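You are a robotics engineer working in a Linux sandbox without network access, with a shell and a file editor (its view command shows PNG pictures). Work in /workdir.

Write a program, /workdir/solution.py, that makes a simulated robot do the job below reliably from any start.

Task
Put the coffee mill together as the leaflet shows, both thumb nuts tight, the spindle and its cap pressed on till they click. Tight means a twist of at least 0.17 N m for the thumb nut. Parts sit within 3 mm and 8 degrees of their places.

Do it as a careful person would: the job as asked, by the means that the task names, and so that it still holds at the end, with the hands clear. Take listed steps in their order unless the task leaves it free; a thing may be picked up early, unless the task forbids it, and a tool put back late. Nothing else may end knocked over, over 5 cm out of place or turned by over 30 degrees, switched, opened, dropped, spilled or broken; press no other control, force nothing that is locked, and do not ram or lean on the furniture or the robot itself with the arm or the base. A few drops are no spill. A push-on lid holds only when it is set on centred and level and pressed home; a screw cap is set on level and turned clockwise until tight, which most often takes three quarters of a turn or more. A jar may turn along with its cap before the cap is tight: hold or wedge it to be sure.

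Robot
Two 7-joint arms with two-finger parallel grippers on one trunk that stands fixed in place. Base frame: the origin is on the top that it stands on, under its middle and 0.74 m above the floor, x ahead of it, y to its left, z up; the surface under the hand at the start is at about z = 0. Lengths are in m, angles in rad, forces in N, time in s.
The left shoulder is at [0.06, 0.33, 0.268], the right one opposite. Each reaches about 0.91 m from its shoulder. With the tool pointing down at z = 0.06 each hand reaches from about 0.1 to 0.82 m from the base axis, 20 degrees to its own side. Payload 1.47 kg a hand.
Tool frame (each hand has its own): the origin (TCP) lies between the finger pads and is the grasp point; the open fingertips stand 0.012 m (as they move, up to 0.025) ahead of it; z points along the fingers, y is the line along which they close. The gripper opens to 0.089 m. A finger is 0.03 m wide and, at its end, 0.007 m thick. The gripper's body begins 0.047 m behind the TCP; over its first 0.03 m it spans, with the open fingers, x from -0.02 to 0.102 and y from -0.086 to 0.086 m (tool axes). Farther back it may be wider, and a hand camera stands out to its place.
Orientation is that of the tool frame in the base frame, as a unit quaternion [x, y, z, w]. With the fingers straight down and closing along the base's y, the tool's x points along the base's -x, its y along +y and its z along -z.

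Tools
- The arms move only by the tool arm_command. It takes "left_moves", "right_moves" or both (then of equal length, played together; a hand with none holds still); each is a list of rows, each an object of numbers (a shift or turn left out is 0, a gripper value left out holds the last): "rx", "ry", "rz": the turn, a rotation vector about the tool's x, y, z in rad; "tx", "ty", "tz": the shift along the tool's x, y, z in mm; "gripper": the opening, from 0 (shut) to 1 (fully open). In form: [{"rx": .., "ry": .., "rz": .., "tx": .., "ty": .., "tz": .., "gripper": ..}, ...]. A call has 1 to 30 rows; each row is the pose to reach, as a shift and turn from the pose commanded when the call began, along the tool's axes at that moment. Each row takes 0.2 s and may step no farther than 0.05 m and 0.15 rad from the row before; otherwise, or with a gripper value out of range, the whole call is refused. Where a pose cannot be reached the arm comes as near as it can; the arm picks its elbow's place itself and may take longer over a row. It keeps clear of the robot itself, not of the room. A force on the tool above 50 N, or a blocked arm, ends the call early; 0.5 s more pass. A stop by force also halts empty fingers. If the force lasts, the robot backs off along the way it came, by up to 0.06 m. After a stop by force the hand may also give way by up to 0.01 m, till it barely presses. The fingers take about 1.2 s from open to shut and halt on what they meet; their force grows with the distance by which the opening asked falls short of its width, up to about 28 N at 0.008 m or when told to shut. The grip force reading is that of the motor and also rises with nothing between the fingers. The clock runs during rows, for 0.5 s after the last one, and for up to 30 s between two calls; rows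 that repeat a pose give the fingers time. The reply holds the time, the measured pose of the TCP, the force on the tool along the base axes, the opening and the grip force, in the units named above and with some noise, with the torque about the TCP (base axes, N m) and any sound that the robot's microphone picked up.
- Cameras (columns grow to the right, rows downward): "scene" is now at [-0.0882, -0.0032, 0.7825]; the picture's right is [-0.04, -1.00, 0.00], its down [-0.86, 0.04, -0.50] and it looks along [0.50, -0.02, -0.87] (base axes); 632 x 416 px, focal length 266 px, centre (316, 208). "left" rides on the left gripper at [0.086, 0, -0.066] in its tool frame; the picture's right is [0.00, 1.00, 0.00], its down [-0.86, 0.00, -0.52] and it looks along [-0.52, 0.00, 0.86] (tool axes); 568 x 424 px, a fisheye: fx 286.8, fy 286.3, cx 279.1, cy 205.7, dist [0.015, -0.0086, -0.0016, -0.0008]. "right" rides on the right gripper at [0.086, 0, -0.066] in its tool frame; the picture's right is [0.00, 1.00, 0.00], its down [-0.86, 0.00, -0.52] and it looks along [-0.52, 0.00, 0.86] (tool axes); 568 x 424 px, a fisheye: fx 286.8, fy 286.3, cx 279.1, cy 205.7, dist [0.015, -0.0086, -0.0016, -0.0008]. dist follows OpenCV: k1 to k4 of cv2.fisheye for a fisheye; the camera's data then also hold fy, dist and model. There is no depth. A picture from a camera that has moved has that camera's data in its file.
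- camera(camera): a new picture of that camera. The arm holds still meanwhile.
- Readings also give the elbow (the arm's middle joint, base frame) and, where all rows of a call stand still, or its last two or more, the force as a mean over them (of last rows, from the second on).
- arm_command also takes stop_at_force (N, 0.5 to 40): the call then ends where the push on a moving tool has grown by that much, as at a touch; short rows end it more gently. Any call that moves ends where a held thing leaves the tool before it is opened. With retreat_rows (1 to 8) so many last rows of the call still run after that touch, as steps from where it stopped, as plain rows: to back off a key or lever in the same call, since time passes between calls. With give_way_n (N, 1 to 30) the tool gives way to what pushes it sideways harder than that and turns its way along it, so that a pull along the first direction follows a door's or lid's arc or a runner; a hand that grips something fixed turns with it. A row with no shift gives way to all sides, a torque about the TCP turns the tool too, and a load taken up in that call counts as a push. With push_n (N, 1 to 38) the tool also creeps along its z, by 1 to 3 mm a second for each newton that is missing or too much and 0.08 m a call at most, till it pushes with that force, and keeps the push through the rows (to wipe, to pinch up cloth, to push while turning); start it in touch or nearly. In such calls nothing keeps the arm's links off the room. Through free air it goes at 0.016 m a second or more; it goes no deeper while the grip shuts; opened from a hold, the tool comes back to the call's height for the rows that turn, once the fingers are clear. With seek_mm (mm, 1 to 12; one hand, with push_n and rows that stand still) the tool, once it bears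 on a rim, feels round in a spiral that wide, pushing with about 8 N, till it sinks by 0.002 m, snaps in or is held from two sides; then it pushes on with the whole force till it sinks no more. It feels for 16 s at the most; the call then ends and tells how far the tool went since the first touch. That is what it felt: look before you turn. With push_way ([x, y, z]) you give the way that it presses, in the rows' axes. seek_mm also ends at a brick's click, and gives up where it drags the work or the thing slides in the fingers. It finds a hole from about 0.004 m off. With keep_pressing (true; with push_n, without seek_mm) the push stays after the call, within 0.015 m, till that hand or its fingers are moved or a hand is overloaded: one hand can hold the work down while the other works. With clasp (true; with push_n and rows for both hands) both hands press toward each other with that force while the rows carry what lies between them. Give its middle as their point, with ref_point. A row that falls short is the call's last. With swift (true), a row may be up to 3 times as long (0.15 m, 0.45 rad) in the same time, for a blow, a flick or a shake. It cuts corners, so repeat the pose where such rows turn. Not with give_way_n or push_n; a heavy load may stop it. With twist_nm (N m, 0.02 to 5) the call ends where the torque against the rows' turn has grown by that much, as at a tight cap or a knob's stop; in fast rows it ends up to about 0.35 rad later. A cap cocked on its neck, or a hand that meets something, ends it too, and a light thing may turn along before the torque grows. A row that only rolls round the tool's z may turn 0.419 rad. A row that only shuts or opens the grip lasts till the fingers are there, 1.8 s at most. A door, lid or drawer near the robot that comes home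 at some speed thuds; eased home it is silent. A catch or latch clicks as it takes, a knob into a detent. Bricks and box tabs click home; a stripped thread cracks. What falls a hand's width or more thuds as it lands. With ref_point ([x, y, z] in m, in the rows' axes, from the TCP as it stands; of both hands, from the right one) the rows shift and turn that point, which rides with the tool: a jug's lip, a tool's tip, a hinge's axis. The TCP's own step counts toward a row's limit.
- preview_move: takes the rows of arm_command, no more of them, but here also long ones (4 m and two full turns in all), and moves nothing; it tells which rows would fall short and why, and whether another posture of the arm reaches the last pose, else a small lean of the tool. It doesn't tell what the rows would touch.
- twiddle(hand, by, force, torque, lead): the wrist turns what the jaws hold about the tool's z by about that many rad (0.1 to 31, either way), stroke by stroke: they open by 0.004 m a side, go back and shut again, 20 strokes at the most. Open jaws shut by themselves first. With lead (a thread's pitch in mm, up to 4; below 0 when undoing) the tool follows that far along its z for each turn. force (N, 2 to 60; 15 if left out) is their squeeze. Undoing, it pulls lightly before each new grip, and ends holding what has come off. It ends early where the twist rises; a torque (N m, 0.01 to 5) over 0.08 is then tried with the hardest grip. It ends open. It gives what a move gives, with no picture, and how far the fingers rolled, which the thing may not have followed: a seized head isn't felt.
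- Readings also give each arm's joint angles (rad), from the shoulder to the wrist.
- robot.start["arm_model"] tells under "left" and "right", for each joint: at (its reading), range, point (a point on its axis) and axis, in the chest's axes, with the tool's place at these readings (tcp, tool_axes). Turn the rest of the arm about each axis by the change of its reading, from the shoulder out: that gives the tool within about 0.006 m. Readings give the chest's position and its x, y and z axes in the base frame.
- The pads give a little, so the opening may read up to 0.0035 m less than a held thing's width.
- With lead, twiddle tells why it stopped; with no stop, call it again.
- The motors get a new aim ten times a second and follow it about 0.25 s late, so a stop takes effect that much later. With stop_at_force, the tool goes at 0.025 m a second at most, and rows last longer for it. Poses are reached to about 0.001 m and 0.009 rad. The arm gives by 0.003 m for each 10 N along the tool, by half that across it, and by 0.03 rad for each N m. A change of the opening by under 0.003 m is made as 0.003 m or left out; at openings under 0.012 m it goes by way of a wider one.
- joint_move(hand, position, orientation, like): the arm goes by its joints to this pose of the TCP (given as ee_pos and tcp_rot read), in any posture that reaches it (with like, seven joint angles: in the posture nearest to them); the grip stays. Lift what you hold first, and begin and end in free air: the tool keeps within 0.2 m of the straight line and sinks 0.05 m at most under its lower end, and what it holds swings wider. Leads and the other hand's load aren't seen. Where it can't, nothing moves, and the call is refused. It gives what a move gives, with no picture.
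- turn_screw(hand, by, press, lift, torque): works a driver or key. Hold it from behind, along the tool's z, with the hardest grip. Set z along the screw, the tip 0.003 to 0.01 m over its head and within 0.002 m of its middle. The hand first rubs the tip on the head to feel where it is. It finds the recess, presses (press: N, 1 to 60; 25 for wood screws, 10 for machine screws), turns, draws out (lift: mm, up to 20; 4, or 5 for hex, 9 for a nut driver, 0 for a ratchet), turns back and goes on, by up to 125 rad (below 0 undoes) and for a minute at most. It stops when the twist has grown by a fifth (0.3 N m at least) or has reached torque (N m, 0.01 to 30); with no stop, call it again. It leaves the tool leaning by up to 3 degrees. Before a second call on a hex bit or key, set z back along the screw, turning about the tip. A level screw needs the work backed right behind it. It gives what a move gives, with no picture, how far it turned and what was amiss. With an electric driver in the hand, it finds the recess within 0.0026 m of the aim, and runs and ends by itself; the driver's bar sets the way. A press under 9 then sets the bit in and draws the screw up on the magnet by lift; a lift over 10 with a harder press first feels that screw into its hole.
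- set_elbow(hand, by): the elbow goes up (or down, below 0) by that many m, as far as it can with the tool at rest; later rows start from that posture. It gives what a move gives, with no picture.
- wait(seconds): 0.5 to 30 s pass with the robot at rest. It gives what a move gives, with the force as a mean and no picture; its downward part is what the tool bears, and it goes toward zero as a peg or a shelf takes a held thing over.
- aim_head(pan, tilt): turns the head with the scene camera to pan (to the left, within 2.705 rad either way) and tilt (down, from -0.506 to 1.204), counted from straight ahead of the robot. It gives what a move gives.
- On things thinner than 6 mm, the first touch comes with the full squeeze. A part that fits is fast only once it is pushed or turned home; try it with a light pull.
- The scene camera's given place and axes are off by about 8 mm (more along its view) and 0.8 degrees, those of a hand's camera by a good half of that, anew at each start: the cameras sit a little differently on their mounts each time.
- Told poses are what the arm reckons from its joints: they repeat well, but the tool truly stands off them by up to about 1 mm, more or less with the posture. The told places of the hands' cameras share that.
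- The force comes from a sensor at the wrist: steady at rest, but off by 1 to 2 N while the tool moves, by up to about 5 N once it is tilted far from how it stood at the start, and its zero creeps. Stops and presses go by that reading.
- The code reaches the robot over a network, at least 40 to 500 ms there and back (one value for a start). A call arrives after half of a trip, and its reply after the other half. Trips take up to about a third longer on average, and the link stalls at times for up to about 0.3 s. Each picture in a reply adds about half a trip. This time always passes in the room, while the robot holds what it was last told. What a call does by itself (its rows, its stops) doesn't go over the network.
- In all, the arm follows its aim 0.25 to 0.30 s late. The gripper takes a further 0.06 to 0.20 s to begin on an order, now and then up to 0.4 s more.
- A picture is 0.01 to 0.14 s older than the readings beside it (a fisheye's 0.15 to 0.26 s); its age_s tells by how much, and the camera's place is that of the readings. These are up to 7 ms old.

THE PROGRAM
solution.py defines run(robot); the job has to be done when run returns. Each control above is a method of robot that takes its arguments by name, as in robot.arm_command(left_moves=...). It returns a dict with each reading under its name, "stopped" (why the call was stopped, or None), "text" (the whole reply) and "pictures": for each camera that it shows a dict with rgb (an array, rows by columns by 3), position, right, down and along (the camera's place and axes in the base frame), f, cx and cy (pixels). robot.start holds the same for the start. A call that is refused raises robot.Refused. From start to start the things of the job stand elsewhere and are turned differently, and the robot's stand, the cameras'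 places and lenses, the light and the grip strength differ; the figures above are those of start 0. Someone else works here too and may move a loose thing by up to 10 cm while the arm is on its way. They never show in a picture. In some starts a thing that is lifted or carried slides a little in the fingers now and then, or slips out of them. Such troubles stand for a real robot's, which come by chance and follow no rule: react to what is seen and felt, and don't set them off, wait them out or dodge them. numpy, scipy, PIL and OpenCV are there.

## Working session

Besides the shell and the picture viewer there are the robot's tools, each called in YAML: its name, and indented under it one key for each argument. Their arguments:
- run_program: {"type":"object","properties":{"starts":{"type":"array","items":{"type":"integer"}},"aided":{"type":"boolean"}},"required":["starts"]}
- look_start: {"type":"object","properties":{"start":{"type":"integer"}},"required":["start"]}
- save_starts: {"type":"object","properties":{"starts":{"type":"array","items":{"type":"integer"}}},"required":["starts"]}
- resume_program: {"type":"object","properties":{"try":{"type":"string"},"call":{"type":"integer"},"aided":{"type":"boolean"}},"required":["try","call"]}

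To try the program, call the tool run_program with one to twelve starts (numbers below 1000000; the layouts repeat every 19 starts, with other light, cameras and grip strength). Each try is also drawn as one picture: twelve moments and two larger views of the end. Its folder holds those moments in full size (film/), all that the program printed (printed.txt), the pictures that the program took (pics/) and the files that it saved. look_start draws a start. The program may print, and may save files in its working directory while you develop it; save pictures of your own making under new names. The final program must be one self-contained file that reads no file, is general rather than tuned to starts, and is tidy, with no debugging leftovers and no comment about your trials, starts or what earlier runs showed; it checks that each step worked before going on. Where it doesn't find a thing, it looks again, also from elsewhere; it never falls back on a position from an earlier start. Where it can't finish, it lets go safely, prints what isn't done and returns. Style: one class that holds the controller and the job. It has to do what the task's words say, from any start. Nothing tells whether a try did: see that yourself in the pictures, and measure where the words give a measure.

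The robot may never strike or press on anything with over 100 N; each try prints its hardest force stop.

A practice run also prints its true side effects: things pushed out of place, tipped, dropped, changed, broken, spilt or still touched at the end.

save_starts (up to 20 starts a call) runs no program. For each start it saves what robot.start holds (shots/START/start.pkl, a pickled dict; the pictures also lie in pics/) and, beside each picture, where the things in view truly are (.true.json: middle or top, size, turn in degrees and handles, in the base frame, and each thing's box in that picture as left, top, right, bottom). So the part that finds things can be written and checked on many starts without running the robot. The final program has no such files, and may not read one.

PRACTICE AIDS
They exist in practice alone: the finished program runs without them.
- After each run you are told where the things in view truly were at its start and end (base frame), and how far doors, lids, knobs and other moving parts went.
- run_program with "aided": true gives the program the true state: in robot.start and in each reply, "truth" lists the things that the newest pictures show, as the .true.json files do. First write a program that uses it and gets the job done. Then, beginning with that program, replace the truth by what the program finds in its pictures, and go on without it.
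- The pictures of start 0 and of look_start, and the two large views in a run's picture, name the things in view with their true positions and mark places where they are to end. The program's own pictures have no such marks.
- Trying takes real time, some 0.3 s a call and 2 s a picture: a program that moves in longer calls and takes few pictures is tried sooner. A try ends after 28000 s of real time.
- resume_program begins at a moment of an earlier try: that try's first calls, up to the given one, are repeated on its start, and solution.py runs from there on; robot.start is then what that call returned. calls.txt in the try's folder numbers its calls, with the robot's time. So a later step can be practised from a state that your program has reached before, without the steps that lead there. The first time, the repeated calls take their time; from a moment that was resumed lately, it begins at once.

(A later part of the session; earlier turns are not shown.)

```bash
cd /workdir; cat src/a_head.py src/b_shapes.py src/c_parts.py
```

```text
import itertools
from contextlib import suppress
from functools import lru_cache
from types import SimpleNamespace as Record

import cv2
import numpy as np
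from scipy import ndimage, optimize, spatial
from scipy.spatial.transform import Rotation

EX, EY, EZ = np.eye(3)
DEG = np.pi / 180


# ---------------------------------------------------------------- rigid motions

def pose(at=(0, 0, 0), axes=None):
    T = np.eye(4)
    T[:3, 3] = at
    if axes is not None:
        T[:3, :3] = axes
    return T


def turn(vector):
    return Rotation.from_rotvec(np.asarray(vector, float)).as_matrix()


def turn_of(R):
    return Rotation.from_matrix(R[:3, :3]).as_rotvec()


def spin(vector):
    return pose(axes=turn(vector))


def shifted(T, by):
    return pose(by) @ T


def nudged(T, step):
    """T shifted by step[:3] and turned by step[3:], both along its own axes."""
    return T @ pose(step[:3], turn(step[3:]))


def inverse(T):
    return pose(-T[:3, :3].T @ T[:3, 3], T[:3, :3].T)


def step_between(A, B):
    D = inverse(A) @ B
    return np.r_[D[:3, 3], turn_of(D)]


def apply(T, points):
    return np.asarray(points, float) @ T[:3, :3].T + T[:3, 3]


def length(v):
    return np.sqrt(np.sum(np.square(v), -1))


def unit(v):
    v = np.asarray(v, float)
    return v / (length(v)[..., None] + 1e-12)


def level_way(heading):
    return np.array([np.cos(heading), np.sin(heading), 0.0])


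def heading_of(v):
    return np.arctan2(v[1], v[0])


def angle_between(a, b):
    return np.arccos(np.clip(unit(a) @ unit(b), -1, 1))


def swing(a, b):
    """The least turn that takes direction a to direction b."""
    axis = np.cross(a, b)
    if length(axis) < 1e-9:
        axis = np.cross(a, EX if abs(unit(a)[0]) < 0.9 else EY)
    return turn(unit(axis) * angle_between(a, b))


def upright(T, height=0.0):
    """The level pose at this height that is most like T."""
    return pose((T[0, 3], T[1, 3], height), turn(EZ * heading_of(T[:3, 0])))


def tool_axes(heading, lean=0.0):
    """Fingers down, the camera's side toward heading; lean tips the wrist toward that side."""
    x = level_way(heading)
    return np.c_[x, np.cross(-EZ, x), -EZ] @ turn(-lean * EY)


# ---------------------------------------------------------------- shapes

def block(x, y, z, stuff):
    low, high = np.array([x, y, z], float).T
    return Record(round=False, frame=pose((low + high) / 2), half=(high - low) / 2, stuff=stuff,
                  holes=[])


def tube(z, radius, stuff, bore=0.0, frame=np.eye(4)):
    """A cylinder or, with two radii, a cone along the frame's z."""
    radii = np.broadcast_to(np.array(radius, float), 2)
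    return Record(round=True, frame=frame @ pose((0, 0, np.mean(z))), radii=radii, stuff=stuff,
                  half=np.array([radii.max(), radii.max(), (z[1] - z[0]) / 2]),
                  holes=[(0.0, bore)] if bore else [])


def drilled(solid, *holes):
    solid.holes = list(holes)
    return solid


def depth_in(solid, points):
    """Roughly the distance of points from a solid's surface, above zero inside."""
    x, y, z = np.moveaxis((points - solid.frame[:3, 3]) @ solid.frame[:3, :3], -1, 0)
    depth = solid.half[2] - np.abs(z)
    if solid.round:
        share = np.clip(z / (2 * solid.half[2]) + 0.5, 0, 1)
        radius = solid.radii[0] + share * (solid.radii[1] - solid.radii[0])
        depth = np.minimum(depth, radius - np.sqrt(x * x + y * y))
    else:
        depth = np.minimum(depth, np.minimum(solid.half[0] - np.abs(x), solid.half[1] - np.abs(y)))
    for at, bore in solid.holes:
        depth = np.minimum(depth, np.sqrt((x - at) ** 2 + y * y) - bore)
    return depth


def depth_in_any(solids, points):
    return np.max([depth_in(s, points) for s in solids], axis=0)


def placed(solids, T):
    return [Record(**{**vars(s), "frame": T @ s.frame}) for s in solids]


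def hidden(solids, points, eye):
    """Which points the solids hide from the eye."""
    ways = unit(eye - points)
    out = np.zeros(len(points), bool)
    for s in solids:
        start = (points - s.frame[:3, 3]) @ s.frame[:3, :3]
        rate = ways @ s.frame[:3, :3] + 1e-9
        a, b = (-s.half - start) / rate, (s.half - start) / rate
        enter = np.maximum(np.minimum(a, b).max(1), 0.6)
        leave = np.minimum(np.maximum(a, b).min(1), length(eye - points))
        k = np.flatnonzero((leave > enter) & ~out)
        if len(k):
            along = enter[k, None] + (leave - enter)[k, None] * np.linspace(0.02, 0.98, 16)
            probes = points[k, None] + along[..., None] * ways[k, None]
            out[k] = (depth_in(s, probes) > 0.12).any(1)
    return out


def creases(solid, gap):
    """Points along a solid's edges, with their tangents."""
    rims = [(at, bore, side) for at, bore in solid.holes for side in (-1, 1)]
    if solid.round:
        rims += [(0, solid.radii[0], -1), (0, solid.radii[1], 1)]
    for at, radius, side in rims:
        a = np.linspace(0, 2 * np.pi, max(16, int(2 * np.pi * radius / gap)), endpoint=False)
        yield (np.c_[at + radius * np.cos(a), radius * np.sin(a), 0 * a + side * solid.half[2]],
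               np.c_[-np.sin(a), np.cos(a), 0 * a])
    if not solid.round:
        for axis, u, v in itertools.product(range(3), (-1, 1), (-1, 1)):
            n = max(1, int(2 * solid.half[axis] / gap))
            points = np.roll(np.c_[(np.arange(n) + 0.5) * 2 / n - 1, [u] * n, [v] * n], axis, 1)
            yield points * solid.half, np.tile(np.eye(3)[axis], (n, 1))


def flanks(solid, eye, gap):
    """Points along the two lines where a round solid's side turns away from the eye."""
    x, y, z = apply(inverse(solid.frame), eye)
    slope = (solid.radii[1] - solid.radii[0]) / (2 * solid.half[2])
    cosine = (solid.radii.mean() + slope * z) / (np.hypot(x, y) + 1e-9)
    n = int(2 * solid.half[2] / gap + 0.5)
    if abs(cosine) < 0.98 and n:
        h = ((np.arange(n) + 0.5) * 2 / n - 1) * solid.half[2]
        for side in (-1, 1):
            out = level_way(np.arctan2(y, x) + side * np.arccos(cosine))
            yield (np.outer(solid.radii.mean() + slope * h, out) + np.outer(h, EZ),
                   np.tile(unit(slope * out + EZ), (n, 1)))


def gathered(solids, curves):
    found = [(apply(s.frame, p), t @ s.frame[:3, :3].T) for s in solids for p, t in curves(s)]
    if not found:
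        return np.zeros((0, 3)), np.zeros((0, 3))
    return np.concatenate([p for p, _ in found]), np.concatenate([t for _, t in found])


def shape(*solids, gap=1.5):
    """A rigid thing made of solids, with the edges where its surface truly bends."""
    points, tangents = gathered(solids, lambda s: creases(s, gap))
    u = unit(np.cross(tangents, [0.31, 0.53, 0.79]))
    v = np.cross(tangents, u)
    a = np.linspace(0, 2 * np.pi, 24, endpoint=False)[:, None, None]
    filled = (depth_in_any(solids, points + 0.25 * (np.cos(a) * u + np.sin(a) * v)) > 0).mean(0)
    keep = (filled < 0.43) | ((filled > 0.62) & (filled < 0.9))
    return Record(solids=solids, gap=gap, points=points[keep], tangents=tangents[keep],
                  round=all(s.round for s in solids),
                  middle=(points.min(0) + points.max(0)) / 2, hull=points)


def outline(thing, eye):
    """The edges of a thing that an eye, given in the thing's frame, can see."""
    side, along = gathered([s for s in thing.solids if s.round], lambda s: flanks(s, eye, thing.gap))
    points, tangents = np.r_[thing.points, side], np.r_[thing.tangents, along]
    seen = ~hidden(thing.solids, points, eye)
    return points[seen], tangents[seen]


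# ---------------------------------------------------------------- the mill and what lies around it

POST = 44.0
BOARD = block((-125, 125), (-110, 110), (0, 8), "blue")
KNOB = pose((0, 0, 17.5)) @ spin(-EY * np.pi / 2)

# The case's x runs from post to post and its drawer opens toward -y. Each part's z points up as it
# is to sit, from its underside.
SHAPES = {
    "case": shape(
        block((-64.7, 64.7), (-64.7, 64.7), (5, 11), "green"),
        block((-52.3, -29.6), (-51.5, 51.5), (11, 53.8), "green"),
        block((29.6, 52.3), (-51.5, 51.5), (11, 53.8), "green"),
        block((-29.6, 29.6), (40, 51.5), (11, 53.8), "green"),
        block((-55.75, 55.75), (-55.75, 55.75), (53.8, 60.2), "green"),
        tube((60.2, 71.4), 30.7, "dark", bore=24.9),
        tube((60.2, 71.4), 8.65, "dark", bore=4.2),
        *[tube((60.2, 142.9), 2.6, "steel", frame=pose((x, 0, 0))) for x in (-POST, POST)], gap=3),
    "drawer": shape(
        block((-19, 67), (-28, 28), (0, 3.5), "wood"),
        block((-19, 67), (-28, -24.7), (3.5, 36.5), "wood"),
        block((-19, 67), (24.7, 28), (3.5, 36.5), "wood"),
        block((63.7, 67), (-24.7, 24.7), (3.5, 36.5), "wood"),
        block((-19, -15.7), (-24.7, 24.7), (3.5, 36.5), "wood"),
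        block((-24, -19), (-29, 29), (0, 38), "brown"),
        tube((24, 32.5), 3.4, "brass", frame=KNOB), tube((32.5, 41.5), 7.3, "brass", frame=KNOB), gap=3),
    "spindle": shape(tube((0, 109.5), 3.8, "steel"), gap=2),
    "cone": shape(tube((0, 14.7), (15, 9.3), "dark", bore=4.6), tube((14.7, 23.8), 9.2, "dark", bore=4.6)),
    "ring": shape(tube((0, 23.8), 23.8, "steel", bore=18.7), gap=2),
    "spring": shape(tube((0, 21.2), 6.9, "steel", bore=4.9)),
    "washer": shape(tube((0, 3.6), 11.8, "brass", bore=4.8)),
    "hopper": shape(tube((0, 14), 30.1, "copper", bore=24.6), tube((14, 50.4), 30.1, "copper", bore=28.3),
                    gap=2.5),
    "bridge": shape(drilled(block((-56.3, 56.3), (-12, 12), (0, 6.8), "green"),
                            (-POST, 3.7), (0, 4.6), (POST, 3.7)), gap=2),
    "nut": shape(tube((0, 4), 6.5, "brass", bore=3.4), tube((4, 14), 12.1, "brass", bore=3.4)),
    "collar": shape(tube((0, 17.6), 14.9, "dark", bore=4.6)),
    "crank": shape(tube((0, 11.8), 9.9, "steel", bore=4.4), block((8, 82.6), (-5, 5), (3, 5.5), "steel"),
                   tube((5.5, 25), 2.7, "steel", frame=pose((76, 0, 0))), gap=2),
    "cap": shape(tube((0, 10.6), 8.55, "brass", bore=4), tube((10.6, 13.2), 6.5, "brass"),
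                 tube((13.2, 16.8), (8.55, 5.5), "brass")),
    "grip": shape(tube((0, 12), (9.5, 8.4), "brown", bore=3.3), tube((12, 23.3), (8.4, 12.25), "brown"),
                  tube((23.3, 30.2), 12.25, "brown"), tube((30.2, 35), (12.25, 7), "brown")),
    "board": shape(BOARD, gap=4),
    "burr board": shape(
        BOARD, tube((8, 33.5), 13, "blue", bore=4.6, frame=pose((80, 80, 0))),
        tube((8, 18), 3.5, "blue", frame=pose((-5, 5, 0))), tube((8, 19.5), 3.5, "blue", frame=pose((-5, -70, 0))),
        tube((8, 16), 7, "blue", frame=pose((-5, -70, 0))), gap=4),
    "crank board": shape(
        BOARD, *[block((x - 2.7, x + 2.7), (y - 15, y + 15), (8, 16), "blue")
                 for x, y in ((-67, 80), (-23, 80), (-84, -70), (-22, -70))],
        tube((8, 20), 2.4, "blue", frame=pose((85, -69, 0))), gap=4),
    "table": shape(block((-403, 403), (-603, 603), (-1, 0), "wood"), gap=20),
    "leaflet": shape(*placed([block((0, 1), (-210, 210), (0, 302), "paper")], spin(EY * 29.3 * DEG)), gap=10),
}

# The parts that come on a stand of their own, with their places on each board.
STANDS = {"burr board": {"spindle": (80, 80, 8), "spring": (-5, 5, 8), "washer": (-5, -70, 16)},
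          "crank board": {"bridge": (-45, 80, 16)}}

# The leaflet's steps in order: where each part is to sit on the case, and the height of its underside
# when it first meets what it goes over or into.
STEPS = {name: Record(kind=name.split()[-1], pose=pose(at, turn(EZ * angle * DEG)), entry=entry)
         for name, at, angle, entry in (
             ("drawer", (0, -33, 12), 90, 12), ("spindle", (0, 0, 60), 0, 72), ("cone", (0, 0, 72), 0, 170),
             ("ring", (0, 0, 60.3), 0, 170), ("spring", (0, 0, 96), 0, 170), ("washer", (0, 0, 117.6), 0, 170),
             ("hopper", (0, 0, 72), 0, 170), ("bridge", (0, 0, 122.3), 0, 170),
             ("first nut", (-POST, 0, 135.2), 0, 143), ("second nut", (POST, 0, 135.2), 0, 143),
             ("collar", (0, 0, 129.4), 0, 170), ("crank", (0, 0, 147.3), 0, 170), ("cap", (0, 0, 160.3), 0, 170),
             ("grip", (76, 0, 152.8), 0, 172.3))}
HALF_OUT = 41.0
GRIP_SEAT = inverse(STEPS["crank"].pose) @ STEPS["grip"].pose
HUB = pose(5.9 * EZ)

# The crank's hub has play on the spindle, so its arm hangs by these angles: bare, and under the cap.
BARE_DROOP, CAPPED_DROOP = 5.5 * DEG, 2.4 * DEG

# The posts' thread: its pitch, the turns from its start down to the bridge, and the twist to tighten to.
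PITCH, THREAD_TURNS, TIGHT = 1.0, 6.0, 0.25

# Where each part is held: its width between the fingers, and the heights that have this width.
WAISTS = {"drawer": (56.3, 8, 36), "spindle": (8, 52, 100), "cone": (18.4, 18, 23.8), "ring": (47.6, 0, 23.8),
          "spring": (14, 0, 22), "washer": (23.6, 0, 3.6), "hopper": (60.2, 0, 50), "bridge": (24, 0, 6.8),
          "nut": (24.2, 4, 14), "collar": (29.8, 0, 17.6), "crank": (19.8, 0, 11.8), "cap": (17.1, 0, 13),
          "grip": (24.5, 22, 31)}


def middle_of(part):
    return apply(part.pose, SHAPES[part.kind].middle)


def hanging_crank(heading, droop):
    """The crank's pose on the case, with the rim of its hub on the collar."""
    return STEPS["crank"].pose @ pose(9.9 * droop * EZ) @ HUB @ spin(heading * EZ) @ spin(droop * EY) @ inverse(HUB)


def odd_tilts(kind):
    """The tilts besides upright at which a part may be found."""
    return {"drawer": (10, -10), "crank": (180, 90, -90), "bridge": (90,), "spindle": (90,), "spring": (30, 90),
            "washer": (20,), "hopper": (12, 90, 180), "ring": (18, 90)}.get(kind, (24, 48, 90, 180))
```

```bash
cd /workdir; cat src/d_vision.py src/d_zcolour.py src/e_arm.py
```

```text
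# ---------------------------------------------------------------- pictures

def make_view(picture, hand):
    """A picture with its lens, its told place and its field of edge directions."""
    rgb = picture["rgb"].astype(np.float32)
    smooth = cv2.GaussianBlur(rgb, (0, 0), 0.7)
    tone = np.log(smooth + 14)
    gx = cv2.Scharr(tone, -1, 1, 0) / 32
    gy = cv2.Scharr(tone, -1, 0, 1) / 32
    xx, yy, xy = (gx * gx).mean(2), (gy * gy).mean(2), (gx * gy).mean(2)
    floor = 0.022 ** 2 + 2 * np.median(xx + yy)
    axes = Rotation.from_matrix(np.c_[picture["right"], picture["down"], picture["along"]])
    return Record(hand=hand, rgb=smooth, floor=floor,
                  fields={0: np.dstack([xx - yy, 2 * xy]) / (xx + yy + floor)[..., None]},
                  told=pose(1000 * np.asarray(picture["position"]), axes.as_matrix()),
                  focal=np.array([picture["f"], picture.get("fy", picture["f"])]),
                  centre=np.array([picture["cx"], picture["cy"]]), dist=picture.get("dist"),
                  blinds=[])


def recamera(view, error):
    return Record(**{**vars(view), "camera": view.camera @ error})


def project(view, points):
    c = (points - view.camera[:3, 3]) @ view.camera[:3, :3]
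    radius = np.hypot(c[..., 0], c[..., 1]) + 1e-9
    angle = np.arctan2(radius, c[..., 2])
    if view.dist is None:
        spread = np.tan(np.minimum(angle, 1.4))
    else:
        spread = angle * np.polyval([*view.dist[::-1], 1], np.minimum(angle, 1.4) ** 2)
    return c[..., :2] * (spread / radius)[..., None] * view.focal + view.centre


def in_picture(view, pixels, margin=4):
    size = np.array(view.rgb.shape[1::-1])
    inside = np.all((pixels > margin) & (pixels < size - 1 - margin), -1)
    return inside if view.dist is None else inside & (length(pixels - view.centre) < 290)


def sample(image, pixels):
    """The image's values at pixels, given as rows of rows."""
    return cv2.remap(image, pixels.astype(np.float32), None, cv2.INTER_LINEAR,
                     borderMode=cv2.BORDER_REPLICATE)


def traces(view, thing, T, others=()):
    """The thing's edges in a view: points, pixels, normals, and how the pixels move with the points."""
    eye = view.camera[:3, 3]
    points, tangents = outline(thing, apply(inverse(T), eye))
    points, tangents = apply(T, points), tangents @ T[:3, :3].T
    pixels = project(view, points)
    keep = in_picture(view, pixels) & ~hidden([*view.blinds, *others], points, eye)
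    keep &= length(np.cross(tangents, unit(points - eye))) > 0.25
    points, tangents, pixels = points[keep], tangents[keep], pixels[keep]
    rates = (project(view, points[:, None] + 0.05 * np.eye(3)) - pixels[:, None]) / 0.05
    along = np.einsum("nk,nkd->nd", tangents, rates)
    normals = unit(along[:, ::-1] * [1, -1])
    return Record(points=points, pixels=pixels, normals=normals, rates=rates,
                  across=np.einsum("nkd,nd->nk", rates, normals))


def grid(reach, step):
    """Level shifts that cover a square or, with two reaches, an oblong."""
    x, y = (np.arange(-int(r / step), int(r / step) + 1) * step for r in np.broadcast_to(reach, 2))
    return np.stack(np.meshgrid(x, y, [0.0]), -1).reshape(-1, 3)


def project_shifted(view, points, shifts):
    """The pixels of points for each shift; for a small thing, from how its middle's surroundings move."""
    middle = points.mean(0)
    if len(shifts) < 20 or length(points - middle).max() > 70:
        return project(view, points + shifts[:, None])
    probes = middle + np.r_[np.zeros((1, 3)), np.eye(3)]
    moves = project(view, probes + shifts[:, None]) - project(view, probes)
    return project(view, points) + moves[:, :1] + (points - middle) @ (moves[:, 1:] - moves[:, :1])


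def agreement(view, thing, T, shifts, blur=0.0):
    """How well the thing's edges lie along those in the view, for each shift of its pose."""
    trace = traces(view, thing, T)
    if len(trace.points) < 8:
        return np.zeros(len(shifts))
    blur = round(2 * blur) / 2
    if blur not in view.fields:
        view.fields[blur] = cv2.GaussianBlur(view.fields[0], (0, 0), blur)
    x, y = trace.normals.T
    found = sample(view.fields[blur], project_shifted(view, trace.points, shifts))
    return (found[..., 0] @ (x * x - y * y) + found[..., 1] @ (2 * x * y)) / len(x)


def best_match(views, thing, poses, shifts, blur):
    """The shifted pose, of all those given, that agrees best with the views."""
    scores = np.array([sum(agreement(v, thing, T, shifts, blur) for v in views) for T in poses]) / len(views)
    i, k = np.unravel_index(np.argmax(scores), scores.shape)
    return Record(pose=shifted(poses[i], shifts[k]), score=scores[i, k])


def edge_peaks(view, trace, reach):
    """For each traced point, the offsets along its normal at which edges lie, and their strengths."""
    steps = np.arange(-reach - 1.5, reach + 1.6, 0.5)
    normals = trace.normals[:, None]
    lines = trace.pixels[:, None] + steps[:, None] * normals
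    sideways = normals[..., ::-1] * [1, -1]
    colour = sum(sample(view.rgb, lines + k * sideways) for k in (-1.2, 0, 1.2)) / 3
    change = colour[:, 2:] - colour[:, :-2]
    size = length(change)
    before, here, after = size[:, :-2], size[:, 1:-1], size[:, 2:]
    offsets = steps[2:-2] + np.clip(0.25 * (after - before) / (2 * here - before - after + 1e-6), -0.3, 0.3)
    contrast = np.mean((change / (colour[:, 1:-1] + 14))[:, 1:-1] ** 2, -1)
    strength = contrast / (contrast + view.floor) * ((here >= before) & (here > after))
    best = np.argsort(-strength, 1)[:, :5]
    return np.take_along_axis(offsets, best, 1), np.take_along_axis(strength, best, 1) ** 2


def sliding(by, turning=1e-4):
    """The slack of a thing that can only slide and turn on a level top."""
    return [by, by, 0.01, 1e-4, 1e-4, turning]


def fit(views, thing, T, slack, reach=(6, 3, 2), others=(), pivot=np.eye(4), lens=None):
    """Moves a thing till its edges lie on those in the views.

    slack is how far it may stray from T: three lengths and three angles along the axes of pivot, a
    frame in the thing. With lens, a like set of six, the common error of the cameras is found too.
    """
    T = prior = T @ pivot
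    stiffness = 1 / np.square(np.r_[slack, [1e-6] * 6 if lens is None else lens])
    error, support, count = np.eye(4), 0.0, 0
    for span in reach:
        rows, offsets, strengths = [], [], []
        for view in views:
            view = recamera(view, error)
            trace = traces(view, thing, T @ inverse(pivot), others)
            if len(trace.points):
                pulls = [(trace.across @ F[:3, :3], apply(inverse(F), trace.points)) for F in (T, view.camera)]
                own, eye = (np.c_[a, np.cross(p, a)] for a, p in pulls)
                rows.append(np.c_[own, -eye])
                peaks = edge_peaks(view, trace, span)
                offsets.append(peaks[0])
                strengths.append(peaks[1])
        if not rows:
            break
        J, offsets, strengths = map(np.concatenate, (rows, offsets, strengths))
        strayed = np.r_[step_between(prior, T), step_between(np.eye(4), error)]
        step = np.zeros(12)
        for width in np.geomspace(0.6 * span, max(0.2 * span, 0.55), 8):
            misses = offsets - (J @ step)[:, None]
            odds = strengths * np.exp(-0.5 * (misses / width) ** 2)
            weights = odds / (odds.sum(1, keepdims=True) + 0.15)
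            trust = weights.sum(1) / (3 * width) ** 2
            H = (J.T * trust) @ J + np.diag(stiffness)
            pull = J.T @ (weights * misses).sum(1) / (3 * width) ** 2
            step += np.linalg.solve(H, pull - stiffness * (strayed + step))
        T, error = nudged(T, step[:6]), nudged(error, step[6:])
        support, count = float(odds.max(1).mean()), len(J)
    return Record(pose=T @ inverse(pivot), support=support, count=count, error=error)


# ---------------------------------------------------------------- colours

# Each stuff's brightness, redness and blueness against the table's wood, and how widely they stray.
COLOURS = {"table": ((0, 0, 0), (0.16, 0.04, 0.06)), "shade": ((-0.3, 0, 0), (0.12, 0.03, 0.05)),
           "blue": ((-0.1, -0.47, 0.55), (0.3, 0.09, 0.11)),
           "green": ((-0.5, -0.5, 0.0), (0.35, 0.13, 0.12)), "brass": ((0, 0.04, -0.6), (0.55, 0.1, 0.22)),
           "dark": ((-0.8, -0.15, 0.2), (0.35, 0.09, 0.11)), "steel": ((0, -0.18, 0.22), (0.55, 0.06, 0.08)),
           "brown": ((-0.6, 0.07, 0.0), (0.3, 0.08, 0.12)), "copper": ((-0.8, 0.5, -0.4), (0.6, 0.2, 0.25)),
           "wood": ((-0.35, 0.1, -0.17), (0.55, 0.05, 0.09))}


def tints(rgb):
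    tone = np.log(rgb + 6)
    return np.stack([tone.mean(-1), tone[..., 0] - tone[..., 1], tone[..., 2] - tone[..., 1]], -1)


def likeness(view, stuff):
    """For each pixel, the odds that it shows this stuff rather than the table or a board."""
    if stuff not in view.fields:
        tint = tints(view.rgb) - view.wood

        def density(name):
            mean, spread = np.float32(COLOURS[name])
            return (1 + np.square((tint - mean) / spread) @ np.float32([0.2] * 3)) ** -4 / spread.prod()

        own, rivals = density(stuff), [name for name in ("table", "shade", "blue") if name != stuff]
        view.fields[stuff] = own / (own + 6 + sum(map(density, rivals)))
    return view.fields[stuff]


@lru_cache(None)
def innards(kind):
    """Points inside a thing, away from its edges, by stuff."""
    points = {}
    for solid in SHAPES[kind].solids:
        drawn = apply(solid.frame, np.random.default_rng(0).uniform(-1, 1, (int(20 + solid.half.prod() ** 0.5), 3))
                      * solid.half)
        points.setdefault(solid.stuff, []).append(drawn[depth_in(solid, drawn) > 0.7])
    return {stuff: np.random.default_rng(0).permutation(np.concatenate(p))[:40] for stuff, p in points.items()}


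def colour_match(view, kind, T, shifts):
    """How much of a thing, for each shift of its pose, shows its own colours."""
    return np.mean([sample(likeness(view, stuff), project_shifted(view, apply(T, points), shifts)).mean(1)
                    for stuff, points in innards(kind).items()], 0)


def rating(views, kind, T, shifts=np.zeros((1, 3)), blur=0.0):
    """How well a part at a pose suits the views in edges and colour, for each shift of the pose."""
    return sum(agreement(v, SHAPES[kind], T, shifts, blur) + 0.3 * colour_match(v, kind, T, shifts)
               for v in views) / len(views)


def attitudes(kind, tilts):
    """Turns of a part that tip its z by each of the tilts, toward all sides."""
    found = []
    for tilt in tilts:
        if not SHAPES[kind].round:
            headings = range(0, 180 if kind == "bridge" else 360, 8)
            found += [turn(EZ * a * DEG) @ turn(EX * tilt * DEG) for a in headings]
        else:
            count = int(1 + min(length(SHAPES[kind].hull).max(), 60) * 0.8 * abs(np.sin(tilt * DEG)))
            found += [turn(EZ * a * 2 * np.pi / count) @ turn(EY * tilt * DEG) for a in range(count)]
    return found
# ---------------------------------------------------------------- the robot's own body

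HANDS = ("left", "right")
SIDE = {"left": 1, "right": -1}
UPPER_ARM, FOREARM, WRIST = np.array([[52.5, 0, 293], [-77.5, 0, 342.5], [-76, 0, 247]])
JOINT_LOW = np.array([-3.05, -2.02, -3.05, -0.05, -3.05, -1.65, -3.05])
JOINT_HIGH = np.array([3.05, 2.05, 3.05, 3.15, 3.05, 3.10, 3.05])
FLANGE = turn(EZ * np.pi)
MOUNT = pose((86.4, 0, -65.9), turn(-0.5428 * EY) @ turn(EZ * np.pi / 2))
LENS_SLACK = np.array([4, 4, 4, 0.012, 0.012, 0.012])
WIDEST = 88.7

# The case's rounded edges make it seem farther from a camera than it is, by this much.
ROUNDING = pose((0, -0.3, 1.0))


def shoulder(hand):
    return np.array([60.0, 330.0 * SIDE[hand], 268.0])


def joint_signs(hand):
    return np.array([-SIDE[hand], 1, -SIDE[hand], 1, -SIDE[hand], 1, -SIDE[hand]])


def turns(axis, angles):
    return Rotation.from_rotvec(np.outer(angles, axis)).as_matrix()


def arm_frames(hand, joints):
    """For rows of joint angles: the tool's poses, and balls (middle, radius) that fill the arm."""
    q = np.atleast_2d(joints) * joint_signs(hand)
    upper = turns(EZ, q[:, 0]) @ turns(EY, q[:, 1]) @ turns(EZ, q[:, 2])
    fore = upper @ turns(EY, q[:, 3])
    last = fore @ turns(EZ, q[:, 4]) @ turns(EY, q[:, 5])
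    start = shoulder(hand)
    elbow = start + upper @ UPPER_ARM
    wrist = elbow + fore @ FOREARM
    tools = np.tile(np.eye(4), (len(q), 1, 1))
    tools[:, :3, :3] = last @ turns(EZ, q[:, 6]) @ FLANGE
    tools[:, :3, 3] = wrist + last @ WRIST
    balls = [(start + upper @ [0, 0, 220], 70), (elbow, 75), (elbow + fore @ [-70, 0, 70], 65),
             (elbow + fore @ [-77, 0, 160], 55), (elbow + fore @ [-77, 0, 250], 55), (wrist, 55),
             (wrist + last @ [-76, 0, -20], 50), (wrist + last @ [-76, 0, 50], 48)]
    return tools, np.stack([b for b, _ in balls], 1), np.array([r for _, r in balls])


def postures(hand, T):
    """All joint angles that put the tool at T, for the last joint in small steps."""
    q7 = np.tile(np.arange(-2.9, 2.91, 0.05), 2)
    branch = np.repeat([1, -1], len(q7) // 2)
    last = T[:3, :3] @ FLANGE.T @ turns(EZ, -q7)
    to_wrist = T[:3, 3] - last @ WRIST - shoulder(hand)
    a, b = length(UPPER_ARM), length(FOREARM)
    bend = (length(to_wrist) ** 2 - a * a - b * b) / (2 * a * b)
    q4 = np.arccos(np.clip(bend, -1, 1)) + angle_between(UPPER_ARM, FOREARM)
    elbow = turns(EY, q4)
    u1 = unit(UPPER_ARM + elbow @ FOREARM)
    u3 = np.cross(u1, EY)
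    way, pin = unit(to_wrist), last[:, :, 1]
    shared = (way * pin).sum(1)
    e1 = pin - shared[:, None] * way
    swivel = -shared * (elbow[:, :, 2] * u1).sum(1) / ((elbow[:, :, 2] * u3).sum(1) * length(e1) + 1e-12)
    psi = branch * np.arccos(np.clip(swivel, -1, 1))
    n = np.cos(psi)[:, None] * unit(e1) + np.sin(psi)[:, None] * np.cross(way, unit(e1))
    upper = np.stack([way, np.cross(n, way), n], 2) @ np.stack([u1, 0 * u1 + EY, u3], 1)
    rest = (upper @ elbow).transpose(0, 2, 1) @ last
    q = np.c_[np.arctan2(upper[:, 1, 2], upper[:, 0, 2]), np.arccos(np.clip(upper[:, 2, 2], -1, 1)),
              np.arctan2(upper[:, 2, 1], -upper[:, 2, 0]), q4, np.arctan2(-rest[:, 0, 1], rest[:, 1, 1]),
              np.arctan2(-rest[:, 2, 0], rest[:, 2, 2]), q7]
    q = q[(np.abs(bend) < 0.97) & (np.abs(swivel) < 1)]
    other = q * [1, -1, 1, 1, 1, 1, 1] - np.pi * np.sign(q) * [1, 0, 1, 0, 0, 0, 0]
    q = np.r_[q, other] * joint_signs(hand)
    return q[np.all((q > JOINT_LOW + 0.1) & (q < JOINT_HIGH - 0.1), 1)]


def rest_pose(hand, height=460):
    return pose((310, 325 * SIDE[hand], height), tool_axes(-SIDE[hand] * np.pi / 2))


@lru_cache(None)
def rest_joints(hand):
    q = postures(hand, rest_pose(hand))
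    return q[np.argmin(q[:, 2] ** 2 + q[:, 4] ** 2 + (q[:, 5] < 0))]


def tip_reach(opening):
    """How far the fingertips stand ahead of the TCP."""
    return np.sqrt(55 ** 2 - (opening / 2 - 9) ** 2) - 29.9


@lru_cache(None)
def gripper(opening):
    """The hand's solids in the tool frame, at an opening in whole millimetres."""
    tip, y = tip_reach(opening), opening / 2
    solids = [block((-21, 29), (-54, 54), (-80, -47), "hand"),
              block((-38, 38), (-52, 52), (-165, -80), "hand"),
              block((-60, -30), (-20, 20), (-126, -79), "hand"),
              block((72, 112), (-17, 17), (-104, -62), "hand"),
              block((30, 80), (-7, 7), (-130, -88), "hand")]
    knuckle = 56 + 0.36 * opening
    for s in (-1, 1):
        solids += [block((-15, 15), sorted((s * y, s * (y + 7))), (tip - 11, tip), "finger"),
                   block((-15, 15), sorted((s * y, s * (y + 13.5))), (tip - 39, tip - 10), "finger"),
                   block((-16, 16), sorted((s * (y + 4), s * (y + 20))), (tip - 66, tip - 39), "finger"),
                   block((-8, 8), sorted((s * (y + 18), s * (y + 36))), (tip - 75, tip - 48), "finger"),
                   block((-8, 8), sorted((s * (y + 30), s * (knuckle + 2))), (tip - 95, tip - 59), "finger")]
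    return solids
```

```bash
cd /workdir; cat src/f_space.py src/f_zgrips.py src/g_motion.py
```

```text
# ---------------------------------------------------------------- keeping clear

def skin(solids, gap):
    """Points on solids, near enough to each other to show where they meet others."""
    def curves(s):
        yield from creases(s, gap)
        if s.round:
            a = np.linspace(0, 2 * np.pi, max(6, int(2 * np.pi * s.half[0] / gap)), endpoint=False)
            for z in np.arange(gap - s.half[2], s.half[2], gap):
                ring = np.c_[np.cos(a), np.sin(a), 0 * a] * np.interp(z, [-s.half[2], s.half[2]], s.radii)
                yield ring + z * EZ, ring
        else:
            corners = np.array(list(itertools.product((-1, 1), repeat=3))) * s.half
            yield corners, corners
    return gathered(solids, curves)[0]


def body(solids, gap=5.0):
    points = skin(solids, gap)
    return Record(solids=list(solids), points=points, low=points.min(0), high=points.max(0))


def moved(thing, T):
    points = apply(T, thing.points)
    return Record(solids=placed(thing.solids, T), points=points, low=points.min(0), high=points.max(0))


def joined(*things):
    points = np.concatenate([thing.points for thing in things])
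    return Record(solids=[s for thing in things for s in thing.solids], points=points,
                  low=points.min(0), high=points.max(0))


@lru_cache(None)
def part_body(kind):
    return body(SHAPES[kind].solids)


@lru_cache(None)
def hand_body(opening):
    return body(gripper(opening), 9.0)


def clearance(thing, poses, obstacles, enough=25.0):
    """The least gap, up to enough, between a body at any of the poses and the obstacles."""
    points = np.concatenate([apply(T, thing.points) for T in poses])
    low, high = points.min(0) - enough, points.max(0) + enough
    gap, near = enough, []
    for o in obstacles:
        if np.all(o.low < high) and np.all(o.high > low):
            close = points[np.all((points > o.low - enough) & (points < o.high + enough), 1)]
            if len(close):
                gap = min(gap, -depth_in_any(o.solids, close).max())
            near.append(o.points[np.all((o.points > low) & (o.points < high), 1)])
    if near and gap > 0:
        near = np.concatenate(near)
        near = np.concatenate([apply(inverse(T), near) for T in poses])
        near = near[np.all((near > thing.low - enough) & (near < thing.high + enough), 1)]
        if len(near):
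            gap = min(gap, -depth_in_any(thing.solids, near).max())
    return gap


def line(A, B, gap=12.0):
    """Poses along the straight way from A to B."""
    step = step_between(A, B)
    count = int(max(length(step[:3]), 100 * length(step[3:])) / gap) + 2
    return [nudged(A, share * step) for share in np.linspace(0, 1, count)]


def way_out(load, T, height, obstacles):
    """A free pose, at this height or T's own, that a hand gets to straight from T; or None.

    Near the robot's own frame the way slants away from it.
    """
    feet = [(T[:3, 3] - foot) * [1, 1, 0] for foot in (*map(shoulder, HANDS), -20 * EX)]
    away = min(feet, key=length)
    for by in (0, 35, 80) if length(away) < 260 else (0,):
        free = shifted(T, max(0, height - T[2, 3]) * EZ + by * unit(away))
        if clearance(load, [free], obstacles, 16) >= 16:
            gap = clearance(load, line(T, free, 20)[1:], obstacles, 3)
            if gap >= 3 or gap > clearance(load, [T], obstacles, 3):
                return free
    return None


def column(hand, margin=0):
    """An arm's foot and shoulder, with a margin round them."""
    solids = [tube((0, 15), 66, "robot"), tube((15, 170), 54 + 1.2 * margin, "robot"),
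              tube((170, 345 + margin), 66 + margin, "robot"), block((-115, -40), (-32, 32), (10, 100), "robot")]
    return body(placed(solids, pose(shoulder(hand) * [1, 1, 0])), 25)


def other_hand(hand):
    return HANDS[1 - HANDS.index(hand)]


def slabs(*spans):
    return [body([block(*span, "room")], 2000) for span in spans]


MAST = body([tube((0, 85), 51, "robot"), block((-110, 70), (-27, 27), (80, 111), "robot"),
             block((-70, 12), (-20, 20), (110, 800), "robot")], 12)
FRAME = [*map(column, HANDS), MAST]

# The robot keeps each arm a little off its own column and well off the other's.
KEEP_OFF = {hand: [column(hand, 8), column(other_hand(hand), 45), MAST] for hand in HANDS}
FLOOR = slabs(((-900, 1500), (-1500, 1500), (-300, 0)))

# What stands around the table, counted from its middle: the far wall, the left wall with its
# window and sill, and the things on the counter to the right.
SURROUNDINGS = slabs(((400, 1500), (-1500, 1500), (0, 1500)), ((-50, 500), (600, 1500), (0, 1500)),
                     ((-1200, 500), (600, 1500), (0, 240)), ((-1200, 500), (690, 1500), (0, 1500)),
                     ((-1200, 10), (548, 700), (160, 245)), ((-1200, 500), (-1500, -690), (0, 320)))

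# Places on the left half of the table to look at, each with the camera's side and slant in degrees.
MAIN_PLACES = (90, 160, 20, 12), (400, 200, 180, 12), (480, 380, 180, 12), (280, 400, 0, 12)
FAR_PLACES = (60, 480, -20, 35), (620, 330, 180, 30), (-30, 170, -20, 35), (300, 60, 90, 20), (330, 520, -90, 25)
# ---------------------------------------------------------------- ways to hold a part

LEANS = (0, 9, 14, -14, 19, 25, -25, 35, -35, 45, -45)


def turnings(kind):
    """The turns about a part's own z that leave it as it is."""
    step = 15 if SHAPES[kind].round else 180 if kind == "bridge" else 360
    return [spin(EZ * a * DEG) for a in range(0, 360, step)]


@lru_cache(None)
def grips(kind, from_below=False):
    """Tool poses in a part's frame that close across its waist, the best ones first."""
    width, low, high = WAISTS[kind]
    tip, span = tip_reach(width), high - low
    waist = np.outer(np.linspace(low, high, 49), EZ)
    flip = pose((low + high) * EZ, turn(np.pi * EY)) if from_below else np.eye(4)
    heights = [low - 3, low - 1.5, *(high - d for d in (48, 36, 27, 20, 15, 12, 9, 7, 5.5) if d < span), low]
    sides = (0, np.pi) if len(turnings(kind)) == 1 else (0,)
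    found = []
    for side, lean, height, aside in itertools.product(sides, LEANS, heights, (0, 10, -10)):
        G = flip @ pose(height * EZ, tool_axes(side, lean * DEG)) @ pose((aside * np.sign(lean), 0, -tip))
        x, _, z = apply(inverse(G), waist).T
        overlap = span * np.mean((np.abs(x) < 14) & (z < tip + 0.01) & (z > tip - 36))
        if (overlap >= min(5.0, 0.9 * span) and (lean or not aside) and (span < 12 or height >= low)
                and clearance(hand_body(round(width + 2)), [G], [part_body(kind)], 1) > 0.2):
            firmness = min(overlap + max(0, low - height), 30)
            cost = 0.25 * bool(lean) + abs(lean) / 25 + 0.015 * abs(aside) + 5 / firmness
            found.append(Record(pose=G, side=side, lean=lean, aside=aside, height=height, cost=cost))
    return sorted(found, key=lambda g: g.cost)
class Trouble(Exception):
    """A step did not go as it should."""


class NoWay(Trouble):
    """The arm cannot get there."""


class MillAssembler:
    """Drives the robot and puts the coffee mill together."""

    def __init__(self, robot):
        self.robot = robot
        self.now = robot.start
        self.mount = dict.fromkeys(HANDS, MOUNT)
        self.wood = {}
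        self.chance = np.random.default_rng(0)
        self.room = FLOOR
        self.fixtures = []
        self.boards = []
        self.unseen = slabs(((-100, 900), (-900, 900), (0, 150)))
        self.barred = []
        self.case = None
        self.case_in_doubt = False
        self.loose = []
        self.last_seen = {}
        self.built = {}
        self.held = dict.fromkeys(HANDS)
        self.busy = HANDS[0]
        self.snapped = False

    # ------------------------------------------------------------ readings and plain moves

    def call(self, control, **arguments):
        """Uses a control, and heeds what was heard and whether a held part is still there."""
        try:
            reply = getattr(self.robot, control)(**arguments)
        except self.robot.Refused as refusal:
            raise NoWay(str(refusal)) from None
        if "left_ee_pos" not in reply:
            return reply
        self.now, heard = reply, str(reply.get("heard"))
        self.snapped |= "snap" in heard or "click" in heard
        if "pop" in heard:
            self.snapped = False
            for name in {"spindle", "cap"} & set(self.built):
                self.built[name].home = False
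        for hand, part in self.held.items():
            if part and (self.opening(hand) < WAISTS[part.kind][0] - 5 or "left the tool" in str(reply["stopped"])):
                self.held[hand] = None
                self.last_seen[part.kind] = self.tool(hand)[:3, 3]
                self.set_fingers(hand, WAISTS[part.kind][0] + 4)
                raise Trouble("the " + part.kind + " slipped out of the fingers")
        return reply

    def tool(self, hand):
        return pose(1000 * np.array(self.now[hand + "_ee_pos"]),
                    Rotation.from_quat(self.now[hand + "_tcp_rot"]).as_matrix())

    def joints(self, hand):
        return np.array(self.now[hand + "_joint angles"])

    def opening(self, hand):
        return 1000 * self.now[hand + "_opening"]

    def force(self, hand):
        return np.array(self.now[hand + "_ft_force"])

    def is_at(self, hand, goal, within=3.0):
        step = step_between(self.tool(hand), goal)
        return length(step[:3]) < within and length(step[3:]) < 0.03

    def follow(self, hand, poses, **options):
        """Moves through poses, one to a row where they are near enough; tells whether it got to the last."""
        way = [self.tool(hand)]
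        for T in poses:
            step = step_between(way[-1], T)
            count = int(max(length(step[:3]) / 40, length(step[3:]) / 0.12)) + 1
            way += [nudged(way[-1], step * (k + 1) / count) for k in range(count)]
        for first in range(1, len(way), 30):
            stretch = way[first:first + 30]
            rows = [dict(zip(("tx", "ty", "tz", "rx", "ry", "rz"), step_between(self.tool(hand), T).tolist()))
                    for T in stretch]
            reply = self.call("arm_command", **{hand + "_moves": rows}, **options)
            if reply["stopped"] or not self.is_at(hand, stretch[-1], 5):
                return False
        return True

    def glide(self, hand, goal, pace=35.0, **options):
        """Moves straight to goal by pace millimetres a row."""
        return self.follow(hand, line(self.tool(hand), goal, pace)[1:], **options)

    def lift(self, hand, by, pace=20.0, **options):
        return self.glide(hand, shifted(self.tool(hand), by * EZ), pace, **options)

    def set_fingers(self, hand, opening):
        self.call("arm_command", **{hand + "_moves": [{"gripper": float(np.clip(opening / WIDEST, 0, 1))}]})

    # ------------------------------------------------------------ ways through the room

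    def mill(self, without=()):
        """The case and the parts on it, as obstacles."""
        if self.case is None:
            return []
        return [moved(part_body("case"), self.case)] + [
            moved(part_body(part.kind), self.case @ part.pose)
            for name, part in self.built.items() if name not in without]

    def obstacles(self, hand, without=(), parked=True):
        """What a hand has to keep off, with the other arm at its rest or else where it now is."""
        other = other_hand(hand)
        tools, balls, radii = arm_frames(other, rest_joints(other) if parked else self.joints(other))
        balls = [*zip(balls[0], radii + 25), *((apply(tools[0], at), 75) for at in ((0, 0, -45), (50, 0, -95)))]
        arm = body([tube((-r, r), r, "robot", frame=pose(at)) for at, r in balls], 60)
        return [*self.room, *self.unseen, *self.fixtures, *KEEP_OFF[hand], *self.mill(), arm,
                *[moved(part_body(p.kind), p.pose) for p in self.loose if not any(p is w for w in without)]]

    def arm_is_clear(self, hand, joints, obstacles):
        """Which rows of joint angles keep the arm off the obstacles and off its own foot."""
        _, balls, radii = arm_frames(hand, joints)
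        own = KEEP_OFF[hand][0]
        clear = np.all(depth_in_any(own.solids, balls[:, 4:]) < -radii[4:], 1)
        low, high = balls.min((0, 1)) - 90, balls.max((0, 1)) + 90
        for o in obstacles:
            if o is not own and np.all(o.low < high) and np.all(o.high > low):
                clear &= np.all(depth_in_any(o.solids, balls) < -radii - 8, 1)
        return clear

    def is_barred(self, hand, T):
        """Whether the hand has lately failed to get to a pose like this."""
        return any(h == hand and length(step_between(B, T) / np.repeat([60, 0.4], 3)) < 1 for h, B in self.barred)

    def posture(self, hand, poses, obstacles):
        """The best joint angles at the first pose from which the arm can go on through the others.

        Gives them with their awkwardness, or None.
        """
        later = cost = None
        for T in poses[::-1]:
            q = [] if self.is_barred(hand, T) else postures(hand, T)
            q = q[self.arm_is_clear(hand, q, obstacles)] if len(q) else q
            if not len(q):
                return None
            tight = np.maximum(0, 0.45 - np.minimum(q - JOINT_LOW, JOINT_HIGH - q))
            own = 0.5 * q[:, 2] ** 2 + 0.25 * q[:, 4] ** 2 + 12 * (tight ** 2).sum(1) + 1.5 * (q[:, 5] < 0)
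            own = own / len(poses)
            if later is not None:
                change = length(q[:, None] - later)
                own += np.min(np.where(change < 1.3, 0.3 * change ** 2 + cost, np.inf), 1)
            later, cost = q, own
        best = np.argmin(cost + 0.02 * length(later - self.joints(hand)))
        return Record(joints=later[best], cost=cost[best]) if np.isfinite(cost[best]) else None

    def load(self, hand):
        """The hand and what it holds, as one body in the tool's frame."""
        own, part = hand_body(round(self.opening(hand))), self.held[hand]
        return joined(own, moved(part_body(part.kind), part.hold)) if part else own

    def swing_is_clear(self, hand, start, end, obstacles, gap=15):
        way = np.linspace(start, end, int(np.abs(end - start).max() / 0.08) + 3)
        return (self.arm_is_clear(hand, way[1:], obstacles).all()
                and clearance(self.load(hand), arm_frames(hand, way)[0], obstacles, gap) >= gap)

    def swing_to(self, hand, goal, joints):
        try:
            reply = self.call("joint_move", hand=hand, position=(goal[:3, 3] / 1000).tolist(),
                              orientation=Rotation.from_matrix(goal[:3, :3]).as_quat().tolist(),
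                              like=joints.tolist())
        except NoWay:
            return False
        if reply["stopped"]:
            raise Trouble("the arm met something on its way")
        return True

    def route(self, hand, start, end, obstacles, tries):
        """Joint angles to swing through from start to end: straight, or by a waypoint drawn by chance."""
        if not tries:
            return [end] if self.swing_is_clear(hand, start, end, obstacles) else None
        for spread in np.linspace(0.3, 1.5, tries):
            middle = start + self.chance.uniform(0.15, 0.85) * (end - start)
            T = arm_frames(hand, middle)[0][0]
            by = spread * self.chance.normal(size=4)
            via = postures(hand, pose(T[:3, 3] + [80 * by[0] + 30, 70 * by[1], 60 * abs(by[2])],
                                      turn(0.7 * by[3] * EZ) @ T[:3, :3]))
            via = via[self.arm_is_clear(hand, via, obstacles)] if len(via) else via
            if len(via):
                via = via[np.argmin(length(via - middle))]
                if (self.swing_is_clear(hand, via, end, obstacles)
                        and self.swing_is_clear(hand, start, via, obstacles)):
                    return [via, end]
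        return None

    def travel(self, hand, goal, then=()):
        """Takes the hand over everything to goal, in a posture that also suits the poses after it."""
        self.park(other_hand(hand))
        self.busy = hand
        if not (self.cross(hand, goal, then) or self.cross(hand, rest_pose(hand)) and self.cross(hand, goal, then)):
            self.barred.append((hand, goal))
            raise NoWay("no way for the arm")

    def cross(self, hand, goal, then=()):
        """Rises no more than it must, swings across and comes down."""
        obstacles, load = self.obstacles(hand, parked=False), self.load(hand)
        for tries, height in itertools.product((0, 14), (0, 100, 140, 180, 220, 260, 300, 350)):
            here, joints = self.tool(hand), self.joints(hand)
            end = way_out(load, goal, height, obstacles)
            start = None if end is None else way_out(load, here, height, obstacles)
            plan = start is not None and self.posture(hand, [*line(end, goal, 80)[:-1], goal, *then], obstacles)
            if not plan:
                continue
            risen = joints[None] if self.is_at(hand, start) else np.r_[postures(hand, start), [joints + 1]]
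            stops = self.route(hand, risen[np.argmin(length(risen - joints))], plan.joints, obstacles, tries)
            if not stops:
                continue
            if not self.is_at(hand, start):
                self.glide(hand, start)
                if not self.swing_is_clear(hand, self.joints(hand), stops[0], obstacles, 8):
                    continue
            if (all(self.swing_to(hand, arm_frames(hand, via)[0][0], via) for via in stops[:-1])
                    and self.swing_to(hand, end, plan.joints)):
                return self.is_at(hand, goal) or self.glide(hand, goal)
        return False

    def park(self, hand, height=460):
        rest = rest_pose(hand, height)
        if self.is_at(hand, rest, 10) or self.cross(hand, rest):
            return
        self.rise(hand)
        self.draw_in(hand)
        if not self.cross(hand, rest):
            raise NoWay("no way for the arm to its rest")

    def rise(self, hand):
        """Takes a hand straight up over the mill's height, as far as nothing is above it."""
        height = self.tool(hand)[2, 3]
        if height < 230:
            self.lift(hand, 230 - height, stop_at_force=15)

    def draw_in(self, hand):
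        """Brings the hand straight toward its shoulder, away from whatever it stands near."""
        T = self.tool(hand)
        out = (T[:3, 3] - shoulder(hand)) * [1, 1, 0]
        T[:3, 3] = shoulder(hand) * [1, 1, 0] + 250 * unit(out) + max(T[2, 3], 300) * EZ
        self.glide(hand, T)

    # ------------------------------------------------------------ taking pictures

    def look(self, hand):
        self.call("wait", seconds=0.5)
        view = make_view(self.call("camera", camera=hand)["pictures"][hand], hand)
        view.tool, view.wood = self.tool(hand), self.wood.get(hand)
        view.camera = view.tool @ self.mount[hand]
        view.blinds = placed(gripper(round(self.opening(hand))), view.tool)
        del view.blinds[1:5]
        return view

    def vantage(self, hand, target, distance, heading, slant, apart=(), subject=()):
        """A tool pose from which the camera sees target, as near as may be to the wished direction.

        heading is the side of the target on which the camera stands and slant its angle from
        straight above; apart lists directions that have been looked from already.
        """
        obstacles, load = self.obstacles(hand), self.load(hand)
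        things = [*self.fixtures, *FRAME, *self.mill(),
                  *[moved(part_body(p.kind), p.pose) for p in self.loose if not any(p is s for s in subject)]]
        screens = [s for thing in things for s in thing.solids if depth_in(s, target) < -12]
        options = []
        for turned, tipped, far in itertools.product(np.arange(-180, 180, 20) * DEG,
                                                     np.array([0, -15, 15, -30]) * DEG, (1, 1.2, 1.5, 2)):
            way = np.sin(slant + tipped) * level_way(heading + turned) + np.cos(slant + tipped) * EZ
            alike = sum(max(0, 0.7 - angle_between(way, other)) for other in apart)
            cost = 0.5 * abs(turned) + 2 * abs(tipped) + 3 * (far - 1) + 8 * alike
            options.append((cost, way * distance * far, tool_axes(heading + turned, slant + tipped - 31 * DEG)))
        best = None
        for cost, offset, axes in sorted(options, key=lambda o: o[0]):
            if best and cost > best[0]:
                break
            T = pose(target + offset - axes @ MOUNT[:3, 3], axes)
            if clearance(load, [T, shifted(T, 40 * EZ), shifted(T, 90 * EZ)], obstacles, 17) < 17:
                continue
            plan = self.posture(hand, [T], obstacles)
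            if plan and not hidden(screens, target[None], target + offset)[0]:
                if best is None or cost + plan.cost < best[0]:
                    best = cost + plan.cost, T

    def look_at(self, hand, target, distance, heading, slant=31 * DEG, earlier=(), subject=()):
        """A view of a point, in a list that is empty if the hand gets to no place to look from."""
        target = np.asarray(target, float)
        apart = [view.camera[:3, 3] - target for view in earlier]
        for _ in range(3):
            T = self.vantage(hand, target, distance, heading, slant, apart, subject)
            if T is None:
                break
            with suppress(NoWay):
                self.travel(hand, T)
                return [self.look(hand)]
        return []
```

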